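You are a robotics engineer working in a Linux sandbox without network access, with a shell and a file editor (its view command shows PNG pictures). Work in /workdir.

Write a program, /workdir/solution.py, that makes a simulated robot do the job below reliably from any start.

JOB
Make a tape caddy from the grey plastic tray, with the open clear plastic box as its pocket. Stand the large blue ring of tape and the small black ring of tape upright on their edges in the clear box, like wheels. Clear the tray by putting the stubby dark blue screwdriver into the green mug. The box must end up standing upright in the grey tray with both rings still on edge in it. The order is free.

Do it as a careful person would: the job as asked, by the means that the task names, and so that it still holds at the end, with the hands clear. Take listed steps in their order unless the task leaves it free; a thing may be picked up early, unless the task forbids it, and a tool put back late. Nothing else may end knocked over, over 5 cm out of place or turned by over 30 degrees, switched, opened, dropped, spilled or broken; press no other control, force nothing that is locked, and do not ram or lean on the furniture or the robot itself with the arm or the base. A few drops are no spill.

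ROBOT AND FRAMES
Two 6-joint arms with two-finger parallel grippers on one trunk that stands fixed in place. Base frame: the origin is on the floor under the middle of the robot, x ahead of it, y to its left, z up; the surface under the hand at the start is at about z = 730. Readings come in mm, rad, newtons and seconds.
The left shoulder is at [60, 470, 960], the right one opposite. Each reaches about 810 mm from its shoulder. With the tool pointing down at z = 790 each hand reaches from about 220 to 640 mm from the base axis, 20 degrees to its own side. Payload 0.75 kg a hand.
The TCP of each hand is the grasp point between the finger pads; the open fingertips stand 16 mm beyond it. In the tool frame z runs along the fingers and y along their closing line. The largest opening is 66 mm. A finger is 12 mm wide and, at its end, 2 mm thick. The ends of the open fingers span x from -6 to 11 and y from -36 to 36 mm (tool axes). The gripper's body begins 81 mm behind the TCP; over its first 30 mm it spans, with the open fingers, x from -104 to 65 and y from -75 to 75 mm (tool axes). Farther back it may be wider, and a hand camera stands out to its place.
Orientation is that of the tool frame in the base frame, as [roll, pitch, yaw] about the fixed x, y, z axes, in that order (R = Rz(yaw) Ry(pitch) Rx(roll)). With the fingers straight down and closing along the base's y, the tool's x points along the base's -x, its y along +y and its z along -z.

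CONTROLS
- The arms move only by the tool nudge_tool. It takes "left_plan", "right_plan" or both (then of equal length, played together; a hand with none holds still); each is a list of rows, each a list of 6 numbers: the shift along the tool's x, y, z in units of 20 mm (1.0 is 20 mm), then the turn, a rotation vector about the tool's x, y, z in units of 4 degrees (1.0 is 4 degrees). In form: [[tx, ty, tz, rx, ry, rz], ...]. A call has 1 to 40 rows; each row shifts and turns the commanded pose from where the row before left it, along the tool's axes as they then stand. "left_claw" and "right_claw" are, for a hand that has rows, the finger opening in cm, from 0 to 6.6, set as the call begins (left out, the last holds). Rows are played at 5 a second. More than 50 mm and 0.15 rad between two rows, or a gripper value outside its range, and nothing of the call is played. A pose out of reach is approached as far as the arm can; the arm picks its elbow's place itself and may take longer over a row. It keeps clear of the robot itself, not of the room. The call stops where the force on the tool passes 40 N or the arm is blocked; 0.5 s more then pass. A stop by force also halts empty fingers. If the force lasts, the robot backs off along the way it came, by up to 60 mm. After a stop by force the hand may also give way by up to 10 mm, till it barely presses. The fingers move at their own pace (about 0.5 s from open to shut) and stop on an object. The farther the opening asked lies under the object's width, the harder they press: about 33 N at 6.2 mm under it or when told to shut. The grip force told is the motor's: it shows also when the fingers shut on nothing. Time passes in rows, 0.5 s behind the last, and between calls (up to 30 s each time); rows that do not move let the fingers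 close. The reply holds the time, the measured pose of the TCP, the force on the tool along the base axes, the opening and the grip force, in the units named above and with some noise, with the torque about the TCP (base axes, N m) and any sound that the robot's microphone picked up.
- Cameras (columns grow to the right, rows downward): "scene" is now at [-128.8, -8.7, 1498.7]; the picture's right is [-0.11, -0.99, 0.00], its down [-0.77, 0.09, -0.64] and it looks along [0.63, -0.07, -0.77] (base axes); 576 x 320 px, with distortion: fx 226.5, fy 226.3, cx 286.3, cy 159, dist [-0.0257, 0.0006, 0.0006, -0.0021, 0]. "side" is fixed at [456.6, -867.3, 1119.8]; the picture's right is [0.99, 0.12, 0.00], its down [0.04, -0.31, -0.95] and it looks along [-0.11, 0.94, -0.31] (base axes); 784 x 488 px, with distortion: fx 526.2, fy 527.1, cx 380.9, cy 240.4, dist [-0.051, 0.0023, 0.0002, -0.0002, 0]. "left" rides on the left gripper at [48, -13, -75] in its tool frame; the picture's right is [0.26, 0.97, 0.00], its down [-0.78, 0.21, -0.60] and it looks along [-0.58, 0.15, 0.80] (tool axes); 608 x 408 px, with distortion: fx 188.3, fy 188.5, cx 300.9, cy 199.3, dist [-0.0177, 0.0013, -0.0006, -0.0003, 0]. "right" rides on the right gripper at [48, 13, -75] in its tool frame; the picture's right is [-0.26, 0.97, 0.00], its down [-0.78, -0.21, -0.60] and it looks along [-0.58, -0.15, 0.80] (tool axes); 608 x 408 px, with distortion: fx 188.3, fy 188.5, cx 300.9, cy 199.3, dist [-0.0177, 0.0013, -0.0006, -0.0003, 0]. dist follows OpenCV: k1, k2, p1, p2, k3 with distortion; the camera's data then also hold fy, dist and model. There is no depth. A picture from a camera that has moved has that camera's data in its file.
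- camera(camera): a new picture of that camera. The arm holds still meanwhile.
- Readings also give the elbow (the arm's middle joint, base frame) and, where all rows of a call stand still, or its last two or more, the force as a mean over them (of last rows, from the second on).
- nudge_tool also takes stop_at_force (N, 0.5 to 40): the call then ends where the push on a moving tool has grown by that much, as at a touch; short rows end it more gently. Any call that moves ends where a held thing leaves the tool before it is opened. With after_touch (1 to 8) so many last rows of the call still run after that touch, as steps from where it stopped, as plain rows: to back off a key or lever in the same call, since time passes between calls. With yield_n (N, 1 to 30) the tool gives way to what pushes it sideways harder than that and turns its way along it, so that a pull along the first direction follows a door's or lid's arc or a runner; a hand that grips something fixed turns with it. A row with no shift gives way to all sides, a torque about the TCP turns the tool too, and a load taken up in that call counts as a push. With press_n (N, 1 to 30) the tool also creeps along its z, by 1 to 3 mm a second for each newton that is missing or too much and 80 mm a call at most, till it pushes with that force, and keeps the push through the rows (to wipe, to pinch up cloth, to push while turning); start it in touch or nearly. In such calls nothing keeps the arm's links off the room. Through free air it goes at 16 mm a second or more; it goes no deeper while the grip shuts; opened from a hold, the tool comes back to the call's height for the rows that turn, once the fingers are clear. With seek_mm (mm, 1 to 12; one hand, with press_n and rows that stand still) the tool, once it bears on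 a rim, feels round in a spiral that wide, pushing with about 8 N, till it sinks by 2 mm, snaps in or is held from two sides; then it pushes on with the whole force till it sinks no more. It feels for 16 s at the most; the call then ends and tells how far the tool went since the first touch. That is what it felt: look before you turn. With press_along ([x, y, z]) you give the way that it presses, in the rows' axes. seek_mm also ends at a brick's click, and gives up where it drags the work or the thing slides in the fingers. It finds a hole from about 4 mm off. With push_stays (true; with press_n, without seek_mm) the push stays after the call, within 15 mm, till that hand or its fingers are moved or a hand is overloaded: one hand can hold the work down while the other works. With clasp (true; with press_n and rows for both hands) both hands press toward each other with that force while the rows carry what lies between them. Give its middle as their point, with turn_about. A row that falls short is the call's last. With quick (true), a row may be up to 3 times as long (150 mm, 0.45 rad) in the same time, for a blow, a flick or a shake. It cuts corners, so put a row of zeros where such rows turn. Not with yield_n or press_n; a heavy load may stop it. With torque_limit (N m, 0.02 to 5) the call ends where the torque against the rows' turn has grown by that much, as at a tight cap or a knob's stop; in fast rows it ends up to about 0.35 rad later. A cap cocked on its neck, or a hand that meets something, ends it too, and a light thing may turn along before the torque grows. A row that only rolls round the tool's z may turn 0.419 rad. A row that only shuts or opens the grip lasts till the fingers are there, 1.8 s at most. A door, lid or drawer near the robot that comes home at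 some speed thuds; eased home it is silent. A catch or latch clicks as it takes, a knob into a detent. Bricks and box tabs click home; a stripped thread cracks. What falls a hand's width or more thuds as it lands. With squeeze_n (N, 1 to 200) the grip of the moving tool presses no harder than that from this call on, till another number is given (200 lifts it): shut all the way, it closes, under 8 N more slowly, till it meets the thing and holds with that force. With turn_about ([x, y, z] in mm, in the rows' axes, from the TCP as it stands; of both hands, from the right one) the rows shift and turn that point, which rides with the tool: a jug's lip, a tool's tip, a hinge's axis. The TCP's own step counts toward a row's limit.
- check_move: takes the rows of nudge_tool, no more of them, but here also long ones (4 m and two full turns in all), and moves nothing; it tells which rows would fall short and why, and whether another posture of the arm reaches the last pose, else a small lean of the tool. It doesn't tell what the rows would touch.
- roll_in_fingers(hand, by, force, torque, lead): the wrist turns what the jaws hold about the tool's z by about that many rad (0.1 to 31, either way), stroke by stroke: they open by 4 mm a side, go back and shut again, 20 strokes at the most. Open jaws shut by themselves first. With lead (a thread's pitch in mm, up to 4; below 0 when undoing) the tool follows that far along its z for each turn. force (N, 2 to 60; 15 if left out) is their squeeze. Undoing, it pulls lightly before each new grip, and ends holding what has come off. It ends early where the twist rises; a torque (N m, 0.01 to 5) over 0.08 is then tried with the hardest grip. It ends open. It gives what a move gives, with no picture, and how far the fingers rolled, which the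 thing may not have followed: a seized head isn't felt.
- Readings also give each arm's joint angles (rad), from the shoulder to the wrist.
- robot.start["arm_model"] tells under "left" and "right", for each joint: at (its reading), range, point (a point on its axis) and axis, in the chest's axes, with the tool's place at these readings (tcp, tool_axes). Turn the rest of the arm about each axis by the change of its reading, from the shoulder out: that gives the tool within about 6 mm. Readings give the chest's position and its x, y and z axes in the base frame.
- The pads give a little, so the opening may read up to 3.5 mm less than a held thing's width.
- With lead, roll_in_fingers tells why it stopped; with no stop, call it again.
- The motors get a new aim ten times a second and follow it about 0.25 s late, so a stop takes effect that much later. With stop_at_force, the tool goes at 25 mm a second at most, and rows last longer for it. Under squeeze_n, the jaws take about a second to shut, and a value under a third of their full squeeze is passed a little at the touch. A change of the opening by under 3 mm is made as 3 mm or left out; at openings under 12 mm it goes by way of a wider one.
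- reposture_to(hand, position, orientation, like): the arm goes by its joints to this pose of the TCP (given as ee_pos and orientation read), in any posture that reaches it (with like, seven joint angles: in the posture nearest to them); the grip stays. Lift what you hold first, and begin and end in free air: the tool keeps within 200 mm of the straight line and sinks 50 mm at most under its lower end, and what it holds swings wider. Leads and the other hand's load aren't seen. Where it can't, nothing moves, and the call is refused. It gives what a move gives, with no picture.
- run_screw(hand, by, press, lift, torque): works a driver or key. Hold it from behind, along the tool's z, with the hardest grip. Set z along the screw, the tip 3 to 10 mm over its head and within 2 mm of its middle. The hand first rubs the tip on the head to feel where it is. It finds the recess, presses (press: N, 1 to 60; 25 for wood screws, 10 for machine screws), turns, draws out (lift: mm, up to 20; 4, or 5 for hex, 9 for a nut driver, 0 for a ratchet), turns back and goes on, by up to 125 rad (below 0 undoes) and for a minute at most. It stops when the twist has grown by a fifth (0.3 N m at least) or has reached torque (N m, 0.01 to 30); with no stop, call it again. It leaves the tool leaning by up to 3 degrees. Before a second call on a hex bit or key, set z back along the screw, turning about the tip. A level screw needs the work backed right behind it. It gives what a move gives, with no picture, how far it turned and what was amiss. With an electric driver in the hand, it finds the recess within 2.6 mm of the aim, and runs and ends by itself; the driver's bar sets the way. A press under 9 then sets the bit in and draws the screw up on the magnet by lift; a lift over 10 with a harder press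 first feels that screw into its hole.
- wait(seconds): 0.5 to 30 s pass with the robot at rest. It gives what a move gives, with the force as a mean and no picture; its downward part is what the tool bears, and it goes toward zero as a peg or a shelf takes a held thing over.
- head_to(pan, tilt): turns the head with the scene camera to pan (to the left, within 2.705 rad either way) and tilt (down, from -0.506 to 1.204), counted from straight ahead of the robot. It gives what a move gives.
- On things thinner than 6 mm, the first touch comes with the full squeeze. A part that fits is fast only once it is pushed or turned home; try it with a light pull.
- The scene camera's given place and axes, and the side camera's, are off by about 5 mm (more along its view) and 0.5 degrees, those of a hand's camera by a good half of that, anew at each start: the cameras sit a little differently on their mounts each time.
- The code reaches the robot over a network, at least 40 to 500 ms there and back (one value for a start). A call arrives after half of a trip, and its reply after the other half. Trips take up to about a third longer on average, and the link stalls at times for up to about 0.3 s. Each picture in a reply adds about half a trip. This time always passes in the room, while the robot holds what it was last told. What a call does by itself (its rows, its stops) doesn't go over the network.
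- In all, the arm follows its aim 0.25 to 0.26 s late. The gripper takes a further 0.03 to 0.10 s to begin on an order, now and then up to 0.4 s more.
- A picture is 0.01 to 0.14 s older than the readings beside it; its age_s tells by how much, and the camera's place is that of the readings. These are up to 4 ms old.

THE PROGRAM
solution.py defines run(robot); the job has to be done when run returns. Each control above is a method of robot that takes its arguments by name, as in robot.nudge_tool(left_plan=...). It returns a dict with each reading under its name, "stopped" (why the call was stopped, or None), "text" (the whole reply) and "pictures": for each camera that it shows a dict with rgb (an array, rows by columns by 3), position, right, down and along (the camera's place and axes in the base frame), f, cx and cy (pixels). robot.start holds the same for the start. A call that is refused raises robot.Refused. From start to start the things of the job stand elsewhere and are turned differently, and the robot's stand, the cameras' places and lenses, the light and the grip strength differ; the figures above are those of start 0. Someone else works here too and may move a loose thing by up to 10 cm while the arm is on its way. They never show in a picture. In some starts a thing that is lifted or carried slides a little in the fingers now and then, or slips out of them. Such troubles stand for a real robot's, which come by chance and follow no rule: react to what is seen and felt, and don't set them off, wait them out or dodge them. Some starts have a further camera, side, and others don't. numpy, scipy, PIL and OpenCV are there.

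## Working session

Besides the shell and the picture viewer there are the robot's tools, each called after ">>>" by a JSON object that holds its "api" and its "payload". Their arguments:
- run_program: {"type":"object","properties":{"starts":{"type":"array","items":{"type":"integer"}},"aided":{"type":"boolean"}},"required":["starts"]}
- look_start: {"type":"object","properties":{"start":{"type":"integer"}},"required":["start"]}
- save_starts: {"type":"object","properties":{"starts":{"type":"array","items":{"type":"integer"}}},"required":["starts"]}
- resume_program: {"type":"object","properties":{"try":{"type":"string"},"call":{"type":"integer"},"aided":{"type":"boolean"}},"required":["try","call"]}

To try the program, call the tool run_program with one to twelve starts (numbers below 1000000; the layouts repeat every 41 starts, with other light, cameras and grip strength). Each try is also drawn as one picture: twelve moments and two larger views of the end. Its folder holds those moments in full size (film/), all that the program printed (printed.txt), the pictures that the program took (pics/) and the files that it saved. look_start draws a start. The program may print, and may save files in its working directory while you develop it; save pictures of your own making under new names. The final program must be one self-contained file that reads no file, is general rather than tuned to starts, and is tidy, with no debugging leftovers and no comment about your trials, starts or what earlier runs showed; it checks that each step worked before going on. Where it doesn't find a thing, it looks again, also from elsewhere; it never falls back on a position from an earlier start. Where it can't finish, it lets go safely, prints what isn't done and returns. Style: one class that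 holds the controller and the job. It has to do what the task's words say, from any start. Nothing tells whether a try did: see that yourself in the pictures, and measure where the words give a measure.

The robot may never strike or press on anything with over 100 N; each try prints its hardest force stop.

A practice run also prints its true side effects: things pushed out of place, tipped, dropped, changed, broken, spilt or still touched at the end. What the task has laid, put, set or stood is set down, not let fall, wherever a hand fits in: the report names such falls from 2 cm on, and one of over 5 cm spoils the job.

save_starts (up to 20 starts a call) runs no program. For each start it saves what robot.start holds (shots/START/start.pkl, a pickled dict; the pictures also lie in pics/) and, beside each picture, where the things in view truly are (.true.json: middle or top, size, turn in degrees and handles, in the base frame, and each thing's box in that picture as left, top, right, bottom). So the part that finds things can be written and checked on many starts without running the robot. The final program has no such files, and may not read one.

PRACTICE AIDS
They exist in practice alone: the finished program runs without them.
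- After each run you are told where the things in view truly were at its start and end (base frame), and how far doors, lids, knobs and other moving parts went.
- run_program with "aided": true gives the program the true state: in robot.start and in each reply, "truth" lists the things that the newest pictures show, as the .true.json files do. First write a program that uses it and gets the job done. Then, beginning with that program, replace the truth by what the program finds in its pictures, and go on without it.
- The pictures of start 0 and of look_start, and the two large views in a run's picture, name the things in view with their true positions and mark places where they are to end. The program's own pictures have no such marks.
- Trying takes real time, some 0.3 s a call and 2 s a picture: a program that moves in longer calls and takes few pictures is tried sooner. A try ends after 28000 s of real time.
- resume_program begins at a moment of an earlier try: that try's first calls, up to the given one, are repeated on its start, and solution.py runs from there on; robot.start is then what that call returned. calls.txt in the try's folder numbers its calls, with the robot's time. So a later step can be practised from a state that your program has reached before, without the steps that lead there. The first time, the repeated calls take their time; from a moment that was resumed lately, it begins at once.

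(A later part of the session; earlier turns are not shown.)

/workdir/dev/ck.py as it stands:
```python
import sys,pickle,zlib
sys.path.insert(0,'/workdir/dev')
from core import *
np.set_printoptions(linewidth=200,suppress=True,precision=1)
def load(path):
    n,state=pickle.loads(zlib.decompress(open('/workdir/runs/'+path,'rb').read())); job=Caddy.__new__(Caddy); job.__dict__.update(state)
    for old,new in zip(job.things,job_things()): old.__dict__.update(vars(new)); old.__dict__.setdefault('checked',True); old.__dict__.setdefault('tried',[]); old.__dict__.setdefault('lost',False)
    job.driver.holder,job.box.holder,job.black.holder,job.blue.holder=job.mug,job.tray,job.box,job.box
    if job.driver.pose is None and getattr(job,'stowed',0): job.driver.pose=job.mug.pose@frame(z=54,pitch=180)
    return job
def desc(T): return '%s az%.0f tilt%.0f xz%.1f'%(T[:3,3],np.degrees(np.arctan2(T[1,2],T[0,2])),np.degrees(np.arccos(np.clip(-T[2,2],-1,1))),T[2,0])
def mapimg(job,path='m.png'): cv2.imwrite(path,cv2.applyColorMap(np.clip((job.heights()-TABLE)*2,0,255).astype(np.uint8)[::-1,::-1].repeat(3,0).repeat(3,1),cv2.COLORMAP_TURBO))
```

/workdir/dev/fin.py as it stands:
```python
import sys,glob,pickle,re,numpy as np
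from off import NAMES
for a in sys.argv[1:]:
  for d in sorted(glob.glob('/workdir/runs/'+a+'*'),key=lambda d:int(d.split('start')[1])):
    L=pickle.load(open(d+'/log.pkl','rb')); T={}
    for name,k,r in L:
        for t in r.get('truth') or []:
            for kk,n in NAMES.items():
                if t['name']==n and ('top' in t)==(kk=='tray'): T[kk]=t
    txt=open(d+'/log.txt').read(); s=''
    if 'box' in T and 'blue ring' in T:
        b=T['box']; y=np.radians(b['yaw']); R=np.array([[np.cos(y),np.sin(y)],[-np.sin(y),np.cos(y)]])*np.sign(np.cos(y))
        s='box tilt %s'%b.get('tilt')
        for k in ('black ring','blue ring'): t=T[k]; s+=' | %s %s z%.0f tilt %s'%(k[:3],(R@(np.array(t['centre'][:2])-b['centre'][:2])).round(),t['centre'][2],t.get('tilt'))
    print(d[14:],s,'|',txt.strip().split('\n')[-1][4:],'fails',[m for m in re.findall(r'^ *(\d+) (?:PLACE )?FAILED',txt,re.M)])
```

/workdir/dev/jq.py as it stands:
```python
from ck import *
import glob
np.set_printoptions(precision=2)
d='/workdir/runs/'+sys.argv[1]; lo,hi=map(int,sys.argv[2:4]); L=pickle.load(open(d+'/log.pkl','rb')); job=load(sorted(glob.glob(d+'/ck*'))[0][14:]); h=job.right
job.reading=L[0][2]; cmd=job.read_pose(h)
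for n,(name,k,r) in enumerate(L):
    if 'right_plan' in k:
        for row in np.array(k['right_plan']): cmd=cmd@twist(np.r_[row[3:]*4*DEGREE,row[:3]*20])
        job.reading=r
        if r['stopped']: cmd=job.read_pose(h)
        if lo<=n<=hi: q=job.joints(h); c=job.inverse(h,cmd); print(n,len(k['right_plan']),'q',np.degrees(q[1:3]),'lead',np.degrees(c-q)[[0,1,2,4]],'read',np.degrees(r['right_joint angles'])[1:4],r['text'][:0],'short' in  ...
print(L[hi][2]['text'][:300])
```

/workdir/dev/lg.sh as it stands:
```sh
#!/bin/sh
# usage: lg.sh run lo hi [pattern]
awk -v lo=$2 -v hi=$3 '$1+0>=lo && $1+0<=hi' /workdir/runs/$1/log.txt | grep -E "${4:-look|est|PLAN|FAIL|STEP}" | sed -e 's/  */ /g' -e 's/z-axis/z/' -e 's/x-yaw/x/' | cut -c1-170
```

>>> {"api": "run_program", "payload": {"starts": [47,58,29,124,22,46,50,54,62,66], "aided": true}}

```text
start 47: the program ran to its end; ended at 428 s after 189 calls; force stops 0; side effects: none; picture: runs/021_start47/film.png
truly, at the start (base frame, mm): masking tape middle [444.0, 79.0, 742.0], turned 89.0 degrees; spares box top [365.0, -247.0, 734.0], turned 101.0 degrees; insulating tape middle [536.0, -449.0, 739.0], turned 75.0 degrees; stubby screwdriver middle [660.0, -200.0, 750.0], turned -180.0 degrees; mug middle [574.0, 229.0, 777.0], turned 171.0 degrees; spares box middle [365.0, -247.0, 760.0], turned 101.0 degrees; ball tray top [660.0, -200.0, 734.0], turned -90.0 degrees; lid middle [400.0, -500.0, 748.0], turned -180.0 degrees; usb stick middle [636.0, -375.0, 734.0], turned -110.0 degrees; ball tray middle [660.0, -200.0, 746.0], turned -90.0 degrees; sponge middle [595.0, 80.0, 746.0]
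truly, at the end (base frame, mm): masking tape middle [669.0, -210.0, 792.0], turned -3.0 degrees; spares box top [659.0, -197.0, 738.0], turned -5.0 degrees; insulating tape middle [670.0, -183.0, 769.0], turned 176.0 degrees; stubby screwdriver middle [598.0, 229.0, 784.0], turned 32.0 degrees; mug middle [574.0, 229.0, 777.0], turned 171.0 degrees; spares box middle [659.0, -197.0, 764.0], turned -5.0 degrees; ball tray top [660.0, -201.0, 734.0], turned -90.0 degrees; lid middle [400.0, -500.0, 748.0], turned -180.0 degrees
truly, parts that move: top pedestal drawer slides from 0 (shut) to 455 (open) mm: 0 at the start, 0 to 0 on the way, 0 at the end; space bar slides from 0 (shut) to 1 (open) mm: -0 at the start, -0 to -0 on the way, -0 at the end

start 58: the program ran to its end; ended at 391 s after 177 calls; force stops 0; side effects: none; picture: runs/021_start58/film.png
truly, at the start (base frame, mm): masking tape middle [468.0, -3.0, 742.0], turned 21.0 degrees; spares box top [402.0, -269.0, 734.0], turned -60.0 degrees; insulating tape middle [527.0, -433.0, 739.0], turned -80.0 degrees; stubby screwdriver middle [660.0, -250.0, 750.0], turned 180.0 degrees; mug middle [589.0, 216.0, 777.0], turned -90.0 degrees; spares box middle [402.0, -269.0, 760.0], turned -60.0 degrees; ball tray top [660.0, -250.0, 734.0], turned -90.0 degrees; lid middle [400.0, -550.0, 748.0], turned 180.0 degrees; usb stick middle [636.0, -425.0, 734.0], turned -110.0 degrees; ball tray middle [660.0, -250.0, 746.0], turned -90.0 degrees; sponge middle [595.0, 30.0, 746.0]
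truly, at the end (base frame, mm): masking tape middle [656.0, -259.0, 792.0], turned 175.0 degrees; spares box top [655.0, -247.0, 738.0], turned 172.0 degrees; insulating tape middle [665.0, -233.0, 769.0], turned -4.0 degrees; stubby screwdriver middle [596.0, 237.0, 784.0], turned 47.0 degrees; mug middle [589.0, 216.0, 777.0], turned -90.0 degrees; spares box middle [655.0, -247.0, 764.0], turned 172.0 degrees; ball tray top [659.0, -251.0, 734.0], turned -90.0 degrees; lid middle [400.0, -550.0, 748.0], turned 180.0 degrees
truly, parts that move: top pedestal drawer slides from 0 (shut) to 455 (open) mm: 0 at the start, 0 to 0 on the way, 0 at the end

start 29: the program ran to its end; ended at 395 s after 176 calls; force stops 0; side effects: none; picture: runs/021_start29/film.png
truly, at the start (base frame, mm): masking tape middle [349.0, -76.0, 742.0], turned 6.0 degrees; spares box top [357.0, -299.0, 734.0], turned 140.0 degrees; insulating tape middle [525.0, -497.0, 739.0], turned -117.0 degrees; stubby screwdriver middle [610.0, -250.0, 750.0], turned 180.0 degrees; mug middle [504.0, 195.0, 777.0], turned -171.0 degrees; spares box middle [357.0, -299.0, 760.0], turned 140.0 degrees; ball tray top [610.0, -250.0, 734.0], turned -90.0 degrees; sponge middle [545.0, 30.0, 746.0]; ball tube cap middle [660.0, -30.0, 868.0], turned 180.0 degrees; ball tube middle [660.0, -30.0, 797.0], turned 180.0 degrees
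truly, at the end (base frame, mm): masking tape middle [604.0, -268.0, 792.0], turned 179.0 degrees; spares box top [608.0, -252.0, 738.0], turned 1.0 degrees; insulating tape middle [609.0, -239.0, 769.0], turned -179.0 degrees; stubby screwdriver middle [525.0, 191.0, 783.0], turned -70.0 degrees; mug middle [505.0, 196.0, 777.0], turned -172.0 degrees; spares box middle [608.0, -252.0, 764.0], turned 1.0 degrees; ball tray top [610.0, -251.0, 734.0], turned -90.0 degrees; lid middle [350.0, -550.0, 748.0], turned 180.0 degrees
truly, parts that move: space bar slides from 0 (shut) to 1 (open) mm: -0 at the start, -0 to -0 on the way, -0 at the end

start 124: the program ran to its end; ended at 489 s after 202 calls; force stops 0; side effects: none; picture: runs/021_start124/film.png
truly, at the start (base frame, mm): masking tape middle [466.0, -44.0, 742.0], turned -12.0 degrees; spares box top [472.0, -245.0, 734.0], turned 89.0 degrees; insulating tape middle [545.0, -378.0, 739.0], turned 6.0 degrees; stubby screwdriver middle [660.0, -200.0, 750.0], turned 180.0 degrees; mug middle [493.0, 242.0, 777.0], turned -153.0 degrees; spares box middle [472.0, -245.0, 760.0], turned 89.0 degrees; ball tray top [660.0, -200.0, 734.0], turned -90.0 degrees; lid middle [400.0, -500.0, 748.0], turned 180.0 degrees; sponge middle [595.0, 80.0, 746.0]
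truly, at the end (base frame, mm): masking tape middle [662.0, -209.0, 792.0], turned -179.0 degrees; spares box top [658.0, -198.0, 738.0], turned 175.0 degrees; insulating tape middle [639.0, -179.0, 769.0], turned 175.0 degrees; stubby screwdriver middle [513.0, 260.0, 784.0], turned 66.0 degrees; mug middle [493.0, 242.0, 777.0], turned -153.0 degrees; spares box middle [658.0, -198.0, 764.0], turned 175.0 degrees; ball tray top [664.0, -201.0, 734.0], turned -90.0 degrees; lid middle [400.0, -500.0, 748.0], turned 180.0 degrees
truly, parts that move: top pedestal drawer slides from 0 (shut) to 455 (open) mm: 0 at the start, 0 to 0 on the way, 0 at the end
the screwdriver slipped out of the fingers

start 22: the program ran to its end; ended at 463 s after 190 calls; force stops 0; side effects: none; picture: runs/021_start22/film.png
truly, at the start (base frame, mm): masking tape middle [443.0, 54.0, 742.0], turned 13.0 degrees; spares box top [402.0, -189.0, 734.0], turned -10.0 degrees; insulating tape middle [547.0, -356.0, 739.0], turned -23.0 degrees; stubby screwdriver middle [660.0, -150.0, 750.0], turned 180.0 degrees; mug middle [485.0, 277.0, 777.0], turned 178.0 degrees; spares box middle [402.0, -189.0, 760.0], turned -10.0 degrees; ball tray top [660.0, -150.0, 734.0], turned -90.0 degrees; sponge middle [595.0, 130.0, 746.0]; ball tube cap middle [710.0, 70.0, 868.0], turned 180.0 degrees; lid middle [400.0, -450.0, 748.0], turned 180.0 degrees; ball tube middle [710.0, 70.0, 797.0], turned 180.0 degrees
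truly, at the end (base frame, mm): masking tape middle [627.0, -172.0, 792.0], turned 162.0 degrees; spares box top [643.0, -157.0, 738.0], turned 170.0 degrees; insulating tape middle [676.0, -148.0, 769.0], turned -5.0 degrees; stubby screwdriver middle [508.0, 282.0, 783.0], turned 71.0 degrees; mug middle [485.0, 277.0, 777.0], turned 178.0 degrees; spares box middle [643.0, -157.0, 764.0], turned 170.0 degrees; ball tray top [662.0, -150.0, 734.0], turned -90.0 degrees; lid middle [400.0, -450.0, 748.0], turned 180.0 degrees
truly, parts that move: top pedestal drawer slides from 0 (shut) to 455 (open) mm: 0 at the start, 0 to 0 on the way, 0 at the end; middle pedestal drawer slides from 0 (shut) to 455 (open) mm: 0 at the start, 0 to 0 on the way, 0 at the end

start 46: the program ran to its end; ended at 529 s after 192 calls; force stops 0; side effects: none; picture: runs/021_start46/film.png
truly, at the start (base frame, mm): masking tape middle [364.0, 10.0, 742.0], turned -22.0 degrees; spares box top [411.0, -330.0, 734.0], turned 114.0 degrees; insulating tape middle [586.0, -450.0, 739.0], turned -86.0 degrees; stubby screwdriver middle [660.0, -200.0, 750.0], turned 180.0 degrees; mug middle [574.0, 236.0, 777.0], turned -94.0 degrees; spares box middle [411.0, -330.0, 760.0], turned 114.0 degrees; ball tray top [660.0, -200.0, 734.0], turned -90.0 degrees; sponge middle [595.0, 80.0, 746.0]; ball tube cap middle [710.0, 20.0, 868.0], turned 180.0 degrees; ball tube middle [710.0, 20.0, 797.0], turned 180.0 degrees; lid middle [400.0, -500.0, 748.0], turned 180.0 degrees
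truly, at the end (base frame, mm): masking tape middle [653.0, -206.0, 792.0], turned 180.0 degrees; spares box top [654.0, -194.0, 738.0], turned -1.0 degrees; insulating tape middle [658.0, -180.0, 769.0], turned -1.0 degrees; stubby screwdriver middle [580.0, 259.0, 784.0], turned 48.0 degrees; mug middle [574.0, 236.0, 777.0], turned -94.0 degrees; spares box middle [654.0, -194.0, 764.0], turned -1.0 degrees; ball tray top [661.0, -199.0, 734.0], turned -90.0 degrees; lid middle [400.0, -500.0, 748.0], turned 180.0 degrees
truly, parts that move: top pedestal drawer slides from 0 (shut) to 455 (open) mm: 0 at the start, 0 to 0 on the way, 0 at the end; space bar slides from 0 (shut) to 1 (open) mm: -0 at the start, -0 to -0 on the way, -0 at the end

start 50: the program ran to its end; ended at 464 s after 194 calls; force stops 0; side effects: none; picture: runs/021_start50/film.png
truly, at the start (base frame, mm): masking tape middle [354.0, -35.0, 742.0], turned 68.0 degrees; spares box top [384.0, -266.0, 734.0], turned 102.0 degrees; insulating tape middle [503.0, -284.0, 739.0], turned 160.0 degrees; stubby screwdriver middle [660.0, -150.0, 750.0], turned -180.0 degrees; mug middle [595.0, 311.0, 777.0], turned 69.0 degrees; spares box middle [384.0, -266.0, 760.0], turned 102.0 degrees; ball tray top [660.0, -150.0, 734.0], turned -90.0 degrees; sponge middle [595.0, 130.0, 746.0]
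truly, at the end (base frame, mm): masking tape middle [646.0, -159.0, 792.0], turned 174.0 degrees; spares box top [642.0, -139.0, 738.0], turned -11.0 degrees; insulating tape middle [644.0, -128.0, 769.0], turned 1.0 degrees; stubby screwdriver middle [591.0, 302.0, 784.0], turned 70.0 degrees; mug middle [595.0, 311.0, 777.0], turned 69.0 degrees; spares box middle [642.0, -139.0, 764.0], turned -11.0 degrees; ball tray top [663.0, -146.0, 734.0], turned -90.0 degrees; lid middle [400.0, -450.0, 748.0], turned -180.0 degrees
truly, parts that move: top pedestal drawer slides from 0 (shut) to 455 (open) mm: 0 at the start, 0 to 0 on the way, 0 at the end
the screwdriver is not where it was

start 54: the program ran to its end; ended at 454 s after 184 calls; force stops 0; side effects: none; picture: runs/021_start54/film.png
truly, at the start (base frame, mm): masking tape middle [465.0, -38.0, 742.0], turned -87.0 degrees; spares box top [345.0, -190.0, 734.0], turned -180.0 degrees; insulating tape middle [539.0, -281.0, 739.0], turned -107.0 degrees; stubby screwdriver middle [660.0, -150.0, 750.0], turned 180.0 degrees; mug middle [518.0, 309.0, 777.0], turned 170.0 degrees; spares box middle [345.0, -190.0, 760.0], turned -180.0 degrees; ball tray top [660.0, -150.0, 734.0], turned -90.0 degrees; sponge middle [595.0, 130.0, 746.0]; ball tube cap middle [710.0, 70.0, 868.0], turned 180.0 degrees; lid middle [400.0, -450.0, 748.0], turned 180.0 degrees; ball tube middle [710.0, 70.0, 797.0], turned 180.0 degrees
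truly, at the end (base frame, mm): masking tape middle [651.0, -159.0, 792.0], turned 177.0 degrees; spares box top [649.0, -144.0, 738.0], turned -3.0 degrees; insulating tape middle [647.0, -134.0, 769.0], turned 2.0 degrees; stubby screwdriver middle [540.0, 312.0, 784.0], turned 72.0 degrees; mug middle [517.0, 309.0, 777.0], turned 169.0 degrees; spares box middle [649.0, -144.0, 764.0], turned -3.0 degrees; ball tray top [660.0, -151.0, 734.0], turned -90.0 degrees; lid middle [400.0, -450.0, 748.0], turned 180.0 degrees
truly, parts that move: top pedestal drawer slides from 0 (shut) to 455 (open) mm: 0 at the start, 0 to 0 on the way, 0 at the end

start 62: the program ran to its end; ended at 1411 s after 570 calls; force stops 0; side effects: none; picture: runs/021_start62/film.png
truly, at the start (base frame, mm): masking tape middle [360.0, 42.0, 742.0], turned 95.0 degrees; spares box top [362.0, -222.0, 734.0], turned 163.0 degrees; insulating tape middle [480.0, -340.0, 739.0], turned -93.0 degrees; stubby screwdriver middle [660.0, -150.0, 750.0], turned 180.0 degrees; mug middle [596.0, 285.0, 777.0], turned -35.0 degrees; spares box middle [362.0, -222.0, 760.0], turned 163.0 degrees; ball tray top [660.0, -150.0, 734.0], turned -90.0 degrees; lid middle [400.0, -450.0, 748.0], turned 180.0 degrees; sponge middle [595.0, 130.0, 746.0]
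truly, at the end (base frame, mm): masking tape middle [657.0, -135.0, 797.0], turned -46.0 degrees; spares box top [659.0, -152.0, 738.0], turned 5.0 degrees; insulating tape middle [667.0, -149.0, 747.0], turned -91.0 degrees; stubby screwdriver middle [586.0, 301.0, 784.0], turned 63.0 degrees; mug middle [596.0, 285.0, 777.0], turned -35.0 degrees; spares box middle [659.0, -152.0, 764.0], turned 5.0 degrees; ball tray top [661.0, -150.0, 734.0], turned -90.0 degrees; lid middle [400.0, -450.0, 748.0], turned 180.0 degrees
truly, parts that move: top pedestal drawer slides from 0 (shut) to 455 (open) mm: 0 at the start, 0 to 0 on the way, 0 at the end; space bar slides from 0 (shut) to 1 (open) mm: -0 at the start, -0 to -0 on the way, -0 at the end; laptop lid turns from 0 (shut) to 135 (open) degrees: 122.3 at the start, 122.3 to 122.3 on the way, 122.3 at the end; enter key slides from 0 (shut) to 1 (open) mm: -0 at the start, -0 to -0 on the way, -0 at the end
the screwdriver has moved
there is no way to move the black ring
there is no way to move the black ring
something is in the way of the blue ring
there is no way to set the blue ring down
there is no way to set the blue ring down
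something is in the way of the blue ring
something is in the way of the blue ring
not done: the black ring is not seen to stand in the box
not done: the blue ring is not seen to stand in the box

start 66: the program ran to its end; ended at 428 s after 196 calls; force stops 0; side effects: none; picture: runs/021_start66/film.png
truly, at the start (base frame, mm): masking tape middle [312.0, -24.0, 742.0], turned 71.0 degrees; spares box top [358.0, -214.0, 734.0], turned -132.0 degrees; insulating tape middle [582.0, -412.0, 739.0], turned 95.0 degrees; stubby screwdriver middle [610.0, -150.0, 750.0], turned -180.0 degrees; mug middle [447.0, 326.0, 777.0], turned -75.0 degrees; spares box middle [358.0, -214.0, 760.0], turned -132.0 degrees; ball tray top [610.0, -150.0, 734.0], turned -90.0 degrees; ball tube cap middle [660.0, 70.0, 868.0], turned -180.0 degrees; sponge middle [545.0, 130.0, 746.0]; lid middle [350.0, -450.0, 748.0], turned -180.0 degrees; ball tube middle [660.0, 70.0, 797.0], turned -180.0 degrees; usb stick middle [586.0, -325.0, 734.0], turned -110.0 degrees; ball tray middle [610.0, -150.0, 746.0], turned -90.0 degrees
truly, at the end (base frame, mm): masking tape middle [608.0, -164.0, 792.0], turned 178.0 degrees; spares box top [605.0, -143.0, 738.0], turned -3.0 degrees; insulating tape middle [604.0, -132.0, 769.0], turned -2.0 degrees; stubby screwdriver middle [439.0, 353.0, 784.0], turned 105.0 degrees; mug middle [447.0, 326.0, 777.0], turned -75.0 degrees; spares box middle [605.0, -143.0, 764.0], turned -3.0 degrees; ball tray top [613.0, -148.0, 734.0], turned -89.0 degrees; lid middle [350.0, -450.0, 748.0], turned -180.0 degrees
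truly, parts that move: top pedestal drawer slides from 0 (shut) to 455 (open) mm: 0 at the start, 0 to 0 on the way, 0 at the end; space bar slides from 0 (shut) to 1 (open) mm: -0 at the start, -0 to -0 on the way, -0 at the end; middle pedestal drawer slides from 0 (shut) to 455 (open) mm: 0 at the start, 0 to 0 on the way, 0 at the end; laptop lid turns from 0 (shut) to 135 (open) degrees: 122.3 at the start, 122.3 to 122.3 on the way, 122.3 at the end
something is in the way of the black ring
```

```bash
cd /workdir/dev; export OMP_NUM_THREADS=1; python3 fin.py 021; python3 fe2.py 021; grep -nE "STEP|PLAN|FAIL" ../runs/021_start62/log.txt | cut -c1-150 | head -30
```

```text
021_start22 box tilt 0 | bla [31. 15.] z769 tilt 90 | blu [-13. -18.] z792 tilt 90 | cpu 31 clock 462.7 fails []
021_start29 box tilt 0 | bla [ 1. 13.] z769 tilt 90 | blu [ -4. -16.] z792 tilt 90 | cpu 30 clock 394.9 fails []
021_start46 box tilt 0 | bla [ 4. 14.] z769 tilt 90 | blu [ -1. -12.] z792 tilt 90 | cpu 30 clock 529.0 fails []
021_start47 box tilt 0 | bla [10. 15.] z769 tilt 90 | blu [ 11. -12.] z792 tilt 90 | cpu 29 clock 427.8 fails []
021_start50 box tilt 0 | bla [-0. 11.] z769 tilt 90 | blu [  8. -19.] z792 tilt 90 | cpu 33 clock 463.5 fails ['54']
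021_start54 box tilt 0 | bla [-3. 10.] z769 tilt 90 | blu [  3. -15.] z792 tilt 90 | cpu 32 clock 453.5 fails []
021_start58 box tilt 0 | bla [ 8. 15.] z769 tilt 90 | blu [  3. -12.] z792 tilt 90 | cpu 30 clock 391.2 fails []
021_start62 box tilt 0 | bla [8. 2.] z747 tilt 0 | blu [-1. 17.] z797 tilt 149 | cpu 124 clock 1411.0 fails ['60', '192', '192', '223', '239', '241', '286', '313']
021_start66 box tilt 0 | bla [-2. 11.] z769 tilt 90 | blu [  4. -21.] z792 tilt 90 | cpu 36 clock 427.7 fails ['118']
021_start124 box tilt 0 | bla [-21.  17.] z769 tilt 90 | blu [  5. -11.] z792 tilt 90 | cpu 33 clock 488.8 fails ['37', '37']
0 293 [0.157 0.03 ] med 0.082 p90 0.207
1 719 [ 0.154 -0.197] med 0.207 p90 0.745
2 600 [ 0.117 -0.103] med 0.295 p90 0.857
3 518 [ 0.133 -0.465] med 0.171 p90 0.524
4 674 [ 0.218 -0.21 ] med 0.204 p90 0.535
5 624 [ 0.145 -0.008] med 0.216 p90 0.619
37: 30 STEP screwdriver
38: 30 PLAN screwdriver right table hold 1 cost 3.99 [ 631.1 -154.   755.4] az1 tilt30 xz0.5 cpu 11
62: 51 STEP screwdriver
63: 51 PLAN screwdriver left final hold 1 cost 3.21 [446.6 -49.1 751.4] az-33 tilt31 xz0.5 cpu 15
71: 60 FAILED the screwdriver has moved
73: 61 STEP screwdriver
74: 61 PLAN screwdriver right table hold 0 cost 1.87 [ 523.1 -148.5  753.5] az-32 tilt15 xz-0.3 cpu 18
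99: 84 STEP screwdriver
100: 84 PLAN screwdriver left final hold 1 cost 2.63 [413.3 -64.3 751.4] az-76 tilt30 xz0.5 cpu 23
136:114 STEP box
137:114 PLAN box right final hold 0 cost 1.25 [ 381.7 -190.5  779.9] az177 tilt35 xz0.6 cpu 25
165:140 STEP black ring
166:140 PLAN black ring right table hold 2 cost 3.13 [ 481.6 -337.   748. ] az-84 tilt34 xz0.6 cpu 30
190:160 STEP black ring
191:160 PLAN black ring right final hold 0 cost 4.70 [ 475.5 -322.6  789. ] az29 tilt0 xz-0.0 cpu 34
219:192 STEP black ring
220:192 FAILED there is no way to move the black ring
221:192 STEP black ring
222:192 FAILED there is no way to move the black ring
223:192 STEP blue ring
224:192 PLAN blue ring right final hold 1 cost 3.27 [328.6   6.6 752.4] az132 tilt32 xz-0.5 cpu 38
257:223 PLACE FAILED something is in the way of the blue ring
284:239 PLACE FAILED there is no way to set the blue ring down
288:241 PLACE FAILED there is no way to set the blue ring down
303:253 STEP blue ring
304:253 PLAN blue ring right final hold 0 cost 1.83 [ 455.7 -146.1  829.6] az3 tilt0 xz-0.0 cpu 48
337:286 PLACE FAILED something is in the way of the blue ring
357:313 PLACE FAILED something is in the way of the blue ring
384:343 STEP blue ring
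448:389 STEP black ring
```

```bash
cd /workdir/dev; ./lg.sh 021_start62 140 193 . ; cat mo.py
```

```text
140 look r ['box'] tra 0.90/0.9 blu~ 1.00/0.6 [box?45 0.62/0.9] box* 0.63/0.9
140 est [ 662.8 -149.1 734. ] z -115.6 0.0 x -3.9 | true [659.0, -148.0, 764.0] -4.0 0 [734.0, 795.0]
140 STEP black ring
140 PLAN black ring right table hold 2 cost 3.13 [ 481.6 -337. 748. ] az-84 tilt34 xz0.6 cpu 30
141 travel r [ 476. -284.2 826.7] az-84 tilt34 xz0.6 err [0.6 1.3 0.3] q [ 37 54 66 -31 81 -52] rows 20 w 65.9
142 look r ['bla'] bla* 0.99/1.0
142 est [ 482.7 -344.4 739.6] z 109.0 0.0 x -6.0 | true [480.0, -340.0, 739.0] -93.0 0 [730.0, 749.0]
144 glide r [ 476.7 -287.4 780.1] az-84 tilt34 xz0.6 err [-0.2 -0.1 -2.2] [ 0.4 -0.1 0.1] n2 F [2.6 2.5 3.4] w 65.9
145 look r ['bla'] bla* 1.00/1.0
145 est [ 482.7 -344.2 739.7] z 101.1 0.1 x -9.6 | true [480.0, -340.0, 739.0] -93.0 0 [730.0, 749.0]
146 glide r [ 477.5 -295. 768.5] az-84 tilt34 xz0.6 err [0.8 0.4 0.7] [ 0.1 -0.2 0.2] n1 F [2.5 4. 4.1] w 65.9
147 glide r [ 481.9 -337.3 748. ] az-84 tilt34 xz0.6 err [ 0.3 1.7 -0.4] [ 0.2 0. -0.5] n1 F [15.6 10.7 -9.2] w 65.9
148 fingers 0 59.7 [ 482.4 -336. 747.7]
149 glide r [ 482.4 -336. 782.7] az-84 tilt34 xz0.6 err [-0.1 -0.3 -1.7] [-0.1 -0.3 -0.3] n1 F [14. 9.5 -8.7] w 59.7
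150 look r [] HELD 0.97/0.8 n1 rot[-0.1 0. -0.1] sh[ 0.8 -0.1 -1.4] w59.7
150 est [ 483.3 -344. 774.3] z -24.1 0.8 x 96.7 | true [481.0, -341.0, 773.0] -93.0 0 [763.0, 783.0]
152 travel r [ 476.8 -314.3 799.1] az-60 tilt56 xz-0.8 err [-0.5 -2.6 -1. ] q [ 42 56 83 -60 74 134] rows 47 w 59.7
153 look r [] HELD 0.97/0.8 n1 rot[0.2 0.1 0.1] sh[-0.1 -0. 0.2] w59.7
153 est [ 479.2 -322.6 789.9] z 119.9 90.3 x 54.3 | true [476.0, -319.0, 788.0] 29.0 90 [752.0, 824.0]
154 glide r [ 476.7 -314.1 776.1] az-60 tilt56 xz-0.8 err [0.3 0.1 1.2] [0.2 0.2 0. ] n1 F [-10.4 -8.9 7.2] w 59.7
155 glide r [ 476.7 -314.1 768.1] az-60 tilt56 xz-0.8 err [2.3 1.7 2.4] [-0.2 0.1 0.4] n1 F [-6.2 -6.2 8.1] w 59.7
156 fingers 65.7 65.9 [ 478.7 -311.6 769. ]
157 fingers 66 65.9 [ 478.9 -311.4 768.8]
158 glide r [ 478.9 -311.4 828.8] az-59 tilt56 xz-0.8 err [ 1.5 2.5 -0.4] [-0.3 0.3 -0.2] n1 F [12.1 11.2 -9.8] w 65.9
159 glide r [ 466.3 -290. 865.5] az-59 tilt56 xz-0.8 err [ 1. -0.4 2.5] [ 0.1 -0.1 0.3] n1 F [-1.4 -3.6 -7.9] w 65.9
160 look r ['bla'] (bla 0.04/0.6) [bla?45 0.89/0.6] bla* 0.89/0.6
160 est [ 472.9 -324. 761.1] z -61.0 90.0 x -140.0 | true [470.0, -319.0, 761.0] 30.0 90 [719.0, 803.0]
160 STEP black ring
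160 PLAN black ring right final hold 0 cost 4.70 [ 475.5 -322.6 789. ] az29 tilt0 xz-0.0 cpu 34
161 travel r [ 475.5 -322.6 884. ] az29 tilt0 xz-0.0 err [-1.3 -0.1 -2. ] q [ 21 35 81 -2 66 -11] rows 26 w 65.9
162 look r ['bla'] tra 0.64/0.7 bla* 0.99/1.0 box~ 0.73/0.8
162 est [ 473.5 -321.1 761. ] z -60.4 89.9 x -61.4 | true [470.0, -319.0, 761.0] 30.0 90 [719.0, 803.0]
163 glide r [ 476.1 -319.6 829. ] az30 tilt0 xz-0.0 err [0.7 0.8 1.1] [-0. 0.1 -0.1] n1 F [3.4 1.1 5.7] w 65.9
164 look r ['bla'] tra 0.58/0.7 bla* 1.00/1.0 box~ 0.59/0.8
164 est [ 474. -321.3 760.9] z -60.5 89.8 x -58.3 | true [470.0, -319.0, 761.0] 30.0 90 [719.0, 803.0]
165 glide r [ 476.6 -319.8 815. ] az30 tilt0 xz-0.0 err [-0.6 -0.5 0.1] [ 0.1 -0.2 -0. ] n1 F [3.1 1.3 5.9] w 65.9
166 glide r [ 476.6 -319.8 789. ] az30 tilt0 xz-0.0 err [-0.4 -0.7 -1.1] [-0. 0.1 0.4] n1 F [2.4 0.8 5.2] w 65.9
167 fingers 0 16.7 [ 475.6 -320.4 785.8]
168 glide r [ 475.6 -320.4 820.8] az-165 tilt0 xz0.0 err [-1.3 -0.6 -0.4] [-0. 0.4 -0.2] n1 F [ 0.3 -2. -10.4] w 16.7
169 look r [] HELD 1.00/0.5 n1 rot[ 2.2 0.6 -0.1] sh[ 0.6 -0.3 -1.4] w16.7
169 est [ 472.2 -322.9 797. ] z -60.6 88.0 x -86.3 | true [469.0, -320.0, 796.0] 27.0 91 [753.0, 838.0]
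171 travel r [ 646.7 -163.6 866.7] az-7 tilt36 xz0.6 err [ 0.3 1.5 -3. ] q [ 35 67 34 -30 56 -132] rows 44 w 16.5
172 look r ['box'] HELD 1.00/0.5 n1 rot[-0.2 -0.4 0.1] sh[-0.1 -0. -0.1] w16.5 tra 0.80/0.6 [box?45 0.40/0.5] box 0.57/0.5
172 est [ 662.7 -149.5 734.2] z -155.0 0.2 x -3.8 | true [659.0, -148.0, 764.0] -4.0 0 [734.0, 795.0]
172 est [ 662. -162.6 845.9] z 86.1 90.4 x -4.4 | true [660.0, -160.0, 844.0] -10.0 90 [811.0, 877.0]
175 glide r [ 646. -164. 852.7] az-7 tilt36 xz0.6 err [ 0.9 -0.8 0.2] [ 0.3 -0.2 0.2] n3 F [27.8 20.5 -3.9] w 16.5
178 glide r [ 646. -164. 834.7] az-7 tilt36 xz0.6 err [-0.2 0.5 -1.1] [-0.1 -0.1 0.4] n3 F [19.4 15.7 -6.5] w 16.5
182 glide r [ 646. -164. 814.7] az-7 tilt36 xz0.6 err [ 0.5 -1.1 -1.2] [-0.1 -0.4 -0.1] n4 F [ 4.5 3.9 -8.6] w 16.5
186 glide r [ 646. -164. 794.7] az-7 tilt36 xz0.6 err [ 0.8 -0.8 3.3] [ 0. 0.4 -0.6] n4 F [-18.7 -13.5 3.8] w 16.5
187 glide r [ 646. -164. 788.2] az-7 tilt36 xz0.6 err [2. 2.7 1.6] [0.6 0.6 0.3] n1 F [-3.1 -2.3 3.9] w 16.5
188 fingers 22.5 22.7 [ 648.1 -161. 789.5]
189 fingers 28 27.5 [ 648.2 -160.5 789.5]
190 glide r [ 648.2 -160.5 849.5] az-6 tilt37 xz0.6 err [2.2 2.4 8.9] [0.6 0.8 0.3] n1 F [ 9.1 6.8 -7.1] w 27.5
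191 glide r [ 630.4 -158.7 893.5] az-6 tilt37 xz0.6 err [-0.8 -1.8 -2.2] [-0.1 0.1 -0.3] n1 F [24.1 17.6 -4.1] w 65.6
192 look r ['bla'] tra 0.90/0.8 (bla 0.18/1.0) [bla?45 1.00/1.0] bla* 1.00/1.0 box 0.72/1.0
192 est [ 667.5 -149.6 747.5] z 164.3 0.0 x 2.0 | true [664.0, -147.0, 747.0] -99.0 0 [738.0, 757.0]
192 STEP black ring
192 FAILED there is no way to move the black ring
192 STEP black ring
192 FAILED there is no way to move the black ring
192 STEP blue ring
192 PLAN blue ring right final hold 1 cost 3.27 [328.6 6.6 752.4] az132 tilt32 xz-0.5 cpu 38
193 travel r [362.3 -30.8 832.9] az132 tilt32 xz-0.5 err [-3.9 -3.1 -4.2] q [ 45 56 61 33 68 -104] rows 19 w 65.6
import sys,glob,cv2,numpy as np
sys.path.insert(0,'/workdir/dev')
from off import mosaic
d=glob.glob('/workdir/runs/'+sys.argv[1]+'*')[0];ims=[]
for a in sys.argv[2:]:
    if '-' in a:
        lo,hi=map(int,a.split('-'));fs=[f for f in sorted(glob.glob(d+'/o*.jpg')) if lo<=int(f[-7:-4])<=hi]
    else: fs=[d+'/map.png' if a=='map' else d+'/o%03d.jpg'%int(a)]
    for f in fs:
        im=cv2.imread(f)[...,::-1]
        ims.append(cv2.resize(im,(608,338)) if a=='map' else im)
mosaic(ims,3 if len(ims)>4 else 2,'/workdir/dev/m.png')
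```

```bash
cd /workdir/dev; python3 mo.py 021_start62 169 172 192 140; ls ../runs/021_start62/film | head -20; python3 jq.py 021_start62 172 191
```

```text
00_0s.png
01_47s.png
02_111s.png
03_169s.png
04_267s.png
05_379s.png
06_588s.png
07_786s.png
08_944s.png
09_1078s.png
10_1294s.png
11_1411s.png
173 3 q [66.76 37.22] lead [-0.21 -3.4   0.42 -0.68] read [55.52  0.   48.47]  False
174 2 q [66.81 35.73] lead [-0.25 -3.47  0.51 -0.65] read [55.52  0.   47.1 ]  False
175 2 q [66.7  36.86] lead [-0.01 -3.35  0.54 -0.55] read [55.41  0.   48.13]  False
176 4 q [68.36 37.5 ] lead [ 0.31 -0.88  0.75 -0.84] read [57.12  0.   48.82]  False
177 2 q [68.29 37.64] lead [ 0.06 -3.54  0.75 -0.89] read [57.12  0.   48.82]  False
178 2 q [68.32 37.5 ] lead [-0.3  -3.7   0.94 -1.  ] read [57.12  0.   48.82]  False
179 4 q [69.58 39.06] lead [-0.21 -0.54  0.06 -0.51] read [58.38  0.   50.19]  False
180 2 q [70.2  38.04] lead [ 0.12 -0.97  0.01 -0.4 ] read [59.01  0.   49.22]  False
181 2 q [70.2  37.97] lead [ 0.06 -4.    0.73 -0.66] read [58.9   0.   49.22]  False
182 2 q [70.12 37.81] lead [-0.11 -4.16  1.08 -1.  ] read [58.79  0.   49.1 ]  False
183 4 q [72.37 37.77] lead [ 0.2  -1.45  1.56 -1.43] read [61.08  0.   48.99]  False
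184 2 q [71.48 38.38] lead [ 0.17 -3.77  1.26 -1.14] read [60.22  0.   49.79]  False
185 2 q [71.31 39.3 ] lead [ 0.16 -0.8   0.16 -0.47] read [59.99  0.   50.59]  False
186 2 q [71.31 38.85] lead [ 0.21 -0.46 -0.52 -0.22] read [60.22  0.   49.9 ]  False
187 5 q [72.57 38.03] lead [ 0.14 -0.71 -0.07 -0.55] read [61.31  0.   49.22]  False
188 4 q [72.57 38.11] lead [ 0.13 -0.72 -0.15 -0.33] read [61.42  0.   49.27]  False
189 4 q [72.66 37.94] lead [ 0.1  -0.8   0.01 -0.39] read [61.42  0.   49.27]  False
190 11 q [66.82 36.18] lead [ 0.06 -3.39  0.14 -0.26] read [55.58  0.   47.38]  False
191 4 q [60.18 42.27] lead [ 0.23 -3.12  0.23  0.32] read [48.87  0.   53.51]  False
clock: 403.4
left_ee_pos: [279.3, 450.4, 1079.4]
left_orientation: [3.06, -0.002, 3.091]
left_force: [0.8, 0.5, 1.2]
left_ft_torque: [0.0, 0.01, 0.01]
left_width: 65.9
left_finger_force: 0.0
left_joint angles: [0.162, -0.452, 0.0, 1.948, -0.08, 1.656, 0.103]
left_elbow: [-17.1, 482.9, 1255.9]
right_
```

View /workdir/dev/m.png

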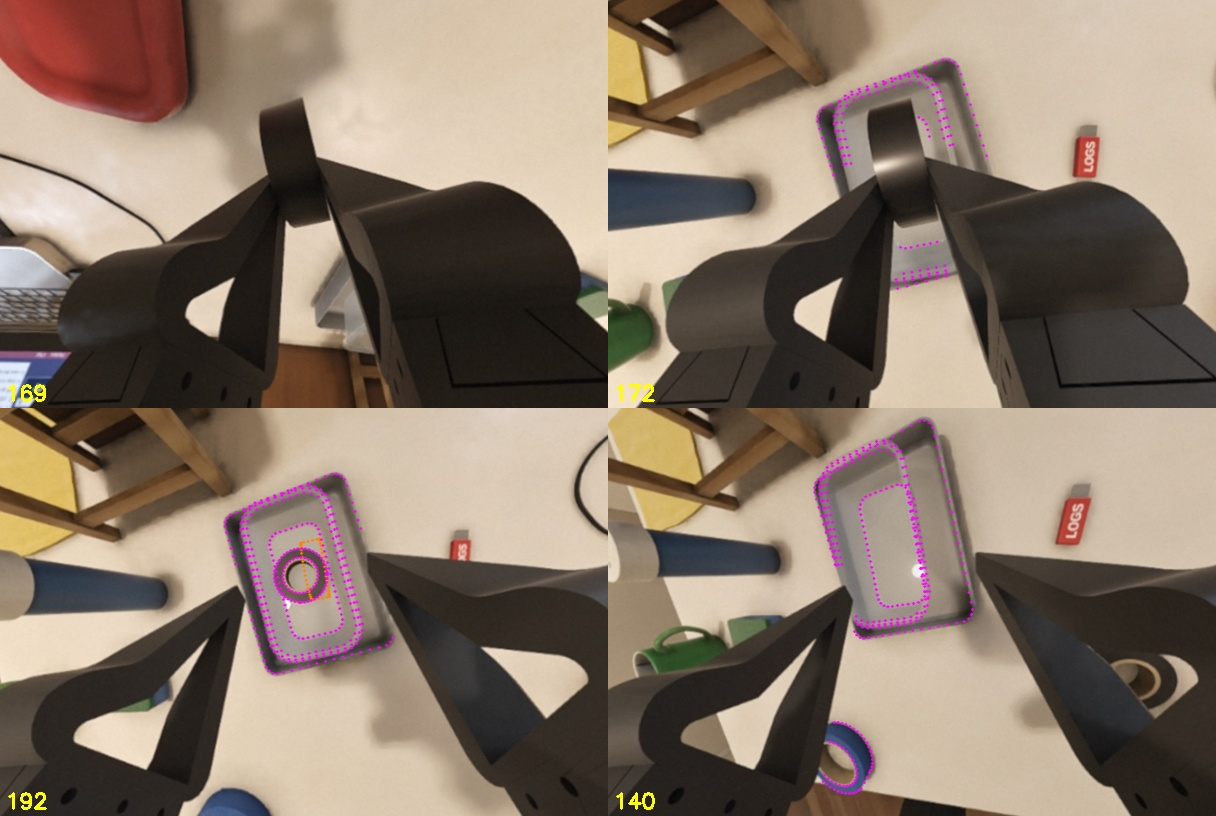

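```bash
cd /workdir/dev; python3 - <<'EOF'
import pickle,numpy as np
L=pickle.load(open('/workdir/runs/021_start62/log.pkl','rb'))
calls=[(L[n][0],L[n][1]) for n in range(187,192)]
for n in (187,190): print(np.round(np.array(L[n][1]['right_plan'])*[20,20,20,4,4,4],1))
src='''
CALLS=%r
def run(robot):
    def see(tag):
        r=robot.camera(camera='right')
        print(tag,r['right_ee_pos'],r['right_width'],[(t['centre'],t['yaw'],t['tilt']) for t in r['truth'] if t['name']=='insulating tape'])
    see('start')
    for name,k in CALLS:
        getattr(robot,name)(**k); see(len(k['right_plan']))
'''%calls
open('/workdir/solution.py','w').write(src)
EOF
sed -n 185,193p ../runs/021_start62/calls.txt | cut -c1-100
```

```text
[[ 0.5 -1.7  0.4  0.5  0.3  0.4]
 [-1.7 -1.5  2.6  0.3  0.   0.3]
 [-2.4 -0.5  2.6  0.  -0.2  0.2]
 [-1.  -0.2  1.1 -0.  -0.1  0.1]
 [-0.   0.   0.  -0.  -0.  -0. ]]
[[ 26.   -1.4 -24.9   1.1   2.3   1.2]
 [ -0.7   1.4  -1.9  -0.2  -0.4  -0.2]
 [  3.5   0.7  -5.   -0.1  -0.1  -0. ]
 [ 12.4  -1.8 -10.1   0.5   0.9   0.5]
 [  6.7   0.3  -7.8   0.    0.1   0.1]
 [  5.6   0.6  -7.3  -0.    0.    0. ]
 [  5.1   0.6  -6.6  -0.   -0.    0. ]
 [  4.    0.5  -5.2  -0.   -0.    0. ]
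 [  2.6   0.3  -3.4  -0.   -0.    0. ]
 [  0.9   0.1  -1.2  -0.   -0.    0. ]
 [  0.    0.   -0.   -0.    0.   -0. ]]
185 393.5 s nudge_tool
186 394.5 s nudge_tool
187 396.1 s nudge_tool
188 397.6 s nudge_tool
189 399.2 s nudge_tool
190 402.0 s nudge_tool
191 403.4 s nudge_tool
192 403.5 s camera
193 410.4 s nudge_tool
```

>>> {"api": "resume_program", "payload": {"try": "021_start62", "call": 186, "aided": true}}

```text
start 62: the program crashed; ended at 395 s after 1 calls; force stops 0; side effects: black tape is still touched; picture: runs/022_start62/film.png
truly, at the start (base frame, mm): masking tape middle [360.0, 42.0, 742.0], turned 95.0 degrees; spares box top [362.0, -222.0, 734.0], turned 163.0 degrees; insulating tape middle [480.0, -340.0, 739.0], turned -93.0 degrees; stubby screwdriver middle [660.0, -150.0, 750.0], turned 180.0 degrees; mug middle [596.0, 285.0, 777.0], turned -35.0 degrees; spares box middle [362.0, -222.0, 760.0], turned 163.0 degrees; ball tray top [660.0, -150.0, 734.0], turned -90.0 degrees; lid middle [400.0, -450.0, 748.0], turned 180.0 degrees; sponge middle [595.0, 130.0, 746.0]
truly, at the end (base frame, mm): masking tape middle [360.0, 42.0, 742.0], turned 95.0 degrees; spares box top [659.0, -149.0, 738.0], turned -3.0 degrees; insulating tape middle [660.0, -163.0, 778.0], turned -9.0 degrees; stubby screwdriver middle [586.0, 301.0, 784.0], turned 63.0 degrees; mug middle [596.0, 285.0, 777.0], turned -35.0 degrees; spares box middle [659.0, -149.0, 764.0], turned -3.0 degrees; ball tray top [660.0, -151.0, 734.0], turned -90.0 degrees; ball tray middle [660.0, -151.0, 746.0], turned -90.0 degrees; usb stick middle [636.0, -325.0, 734.0], turned -110.0 degrees; ball tube middle [710.0, 70.0, 797.0], turned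 180.0 degrees; ball tube cap middle [710.0, 70.0, 868.0], turned 180.0 degrees; wooden riser middle [867.0, 12.0, 809.0], turned 180.0 degrees; sponge middle [595.0, 130.0, 746.0]; plastic tub middle [867.0, 12.0, 956.0], turned 180.0 degrees; top pedestal drawer middle [543.0, 30.0, 503.0], slid to 0.0 (shut 0.0, open 455.0); lid middle [400.0, -450.0, 748.0], turned 180.0 degrees
truly, parts that move: top pedestal drawer slides from 0 (shut) to 455 (open) mm: 0 at the start, 0 to 0 on the way, 0 at the end; middle pedestal drawer slides from 0 (shut) to 455 (open) mm: 0 at the start, 0 to 0 on the way, 0 at the end
Traceback (most recent call last):
  File "solution.py", line 7, in run
    see('start')
    ~~~^^^^^^^^^
  File "solution.py", line 6, in see
    print(tag,r['right_ee_pos'],r['right_width'],[(t['centre'],t['yaw'],t['tilt']) for t in r['truth'] if t['name']=='insulating tape'])
              ~^^^^^^^^^^^^^^^^
KeyError: 'right_ee_pos'
```

```bash
cd /workdir; sed -i "s/r\['right_ee_pos'\],r\['right_width'\],//" solution.py; tail -7 solution.py
```

```text
def run(robot):
    def see(tag):
        r=robot.camera(camera='right')
        print(tag,[(t['centre'],t['yaw'],t['tilt']) for t in r['truth'] if t['name']=='insulating tape'])
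    see('start')
    for name,k in CALLS:
        getattr(robot,name)(**k); see(len(k['right_plan']))
```

>>> {"api": "resume_program", "payload": {"try": "021_start62", "call": 186, "aided": true}}

```text
start 62: the program ran to its end; ended at 404 s after 11 calls; force stops 0; side effects: none; picture: runs/023_start62/film.png
truly, at the start (base frame, mm): masking tape middle [360.0, 42.0, 742.0], turned 95.0 degrees; spares box top [362.0, -222.0, 734.0], turned 163.0 degrees; insulating tape middle [480.0, -340.0, 739.0], turned -93.0 degrees; stubby screwdriver middle [660.0, -150.0, 750.0], turned 180.0 degrees; mug middle [596.0, 285.0, 777.0], turned -35.0 degrees; spares box middle [362.0, -222.0, 760.0], turned 163.0 degrees; ball tray top [660.0, -150.0, 734.0], turned -90.0 degrees; lid middle [400.0, -450.0, 748.0], turned 180.0 degrees; sponge middle [595.0, 130.0, 746.0]
truly, at the end (base frame, mm): masking tape middle [360.0, 42.0, 742.0], turned 95.0 degrees; spares box top [657.0, -151.0, 738.0], turned -1.0 degrees; insulating tape middle [641.0, -149.0, 747.0], turned -50.0 degrees; stubby screwdriver middle [586.0, 301.0, 784.0], turned 63.0 degrees; mug middle [596.0, 285.0, 777.0], turned -35.0 degrees; spares box middle [657.0, -151.0, 764.0], turned -1.0 degrees; ball tray top [660.0, -151.0, 734.0], turned -90.0 degrees; ball tray middle [660.0, -151.0, 746.0], turned -90.0 degrees; usb stick middle [636.0, -325.0, 734.0], turned -110.0 degrees; ball tube cap middle [710.0, 70.0, 868.0], turned 180.0 degrees; ball tube middle [710.0, 70.0, 797.0], turned 180.0 degrees; wooden riser middle [867.0, 12.0, 809.0], turned 180.0 degrees; plastic tub middle [867.0, 12.0, 956.0], turned 180.0 degrees; sponge middle [595.0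, 130.0, 746.0]; lid middle [400.0, -450.0, 748.0], turned 180.0 degrees; table tennis ball middle [992.0, -70.0, 1046.0], turned 44.0 degrees
truly, parts that move: top pedestal drawer slides from 0 (shut) to 455 (open) mm: 0 at the start, 0 to 0 on the way, 0 at the end
start [([660.0, -163.0, 778.0], -9.0, 89)]
5 [([660.0, -160.0, 769.0], -1.0, 90)]
4 [([659.0, -164.0, 769.0], -41.0, 87)]
4 [([659.0, -165.0, 769.0], -24.0, 89)]
11 [([641.0, -149.0, 747.0], -50.0, 0)]
4 [([641.0, -149.0, 747.0], -50.0, 0)]
```

```bash
cd /workdir/dev; ls ../runs/023_start62/pics | tail -12; python3 - <<'EOF'
import glob,cv2,numpy as np
fs=sorted(glob.glob('/workdir/runs/023_start62/pics/*right.png'))[-6:]
ims=[cv2.resize(cv2.imread(f)[60:260,200:400],None,fx=2.4,fy=2.4,interpolation=cv2.INTER_CUBIC) for f in fs]
cv2.imwrite('m.png',np.vstack([np.hstack(ims[:3]),np.hstack(ims[3:])]))
EOF
```

```text
222_right.json
222_right.png
224_right.json
224_right.png
226_right.json
226_right.png
228_right.json
228_right.png
230_right.json
230_right.png
232_right.json
232_right.png
```

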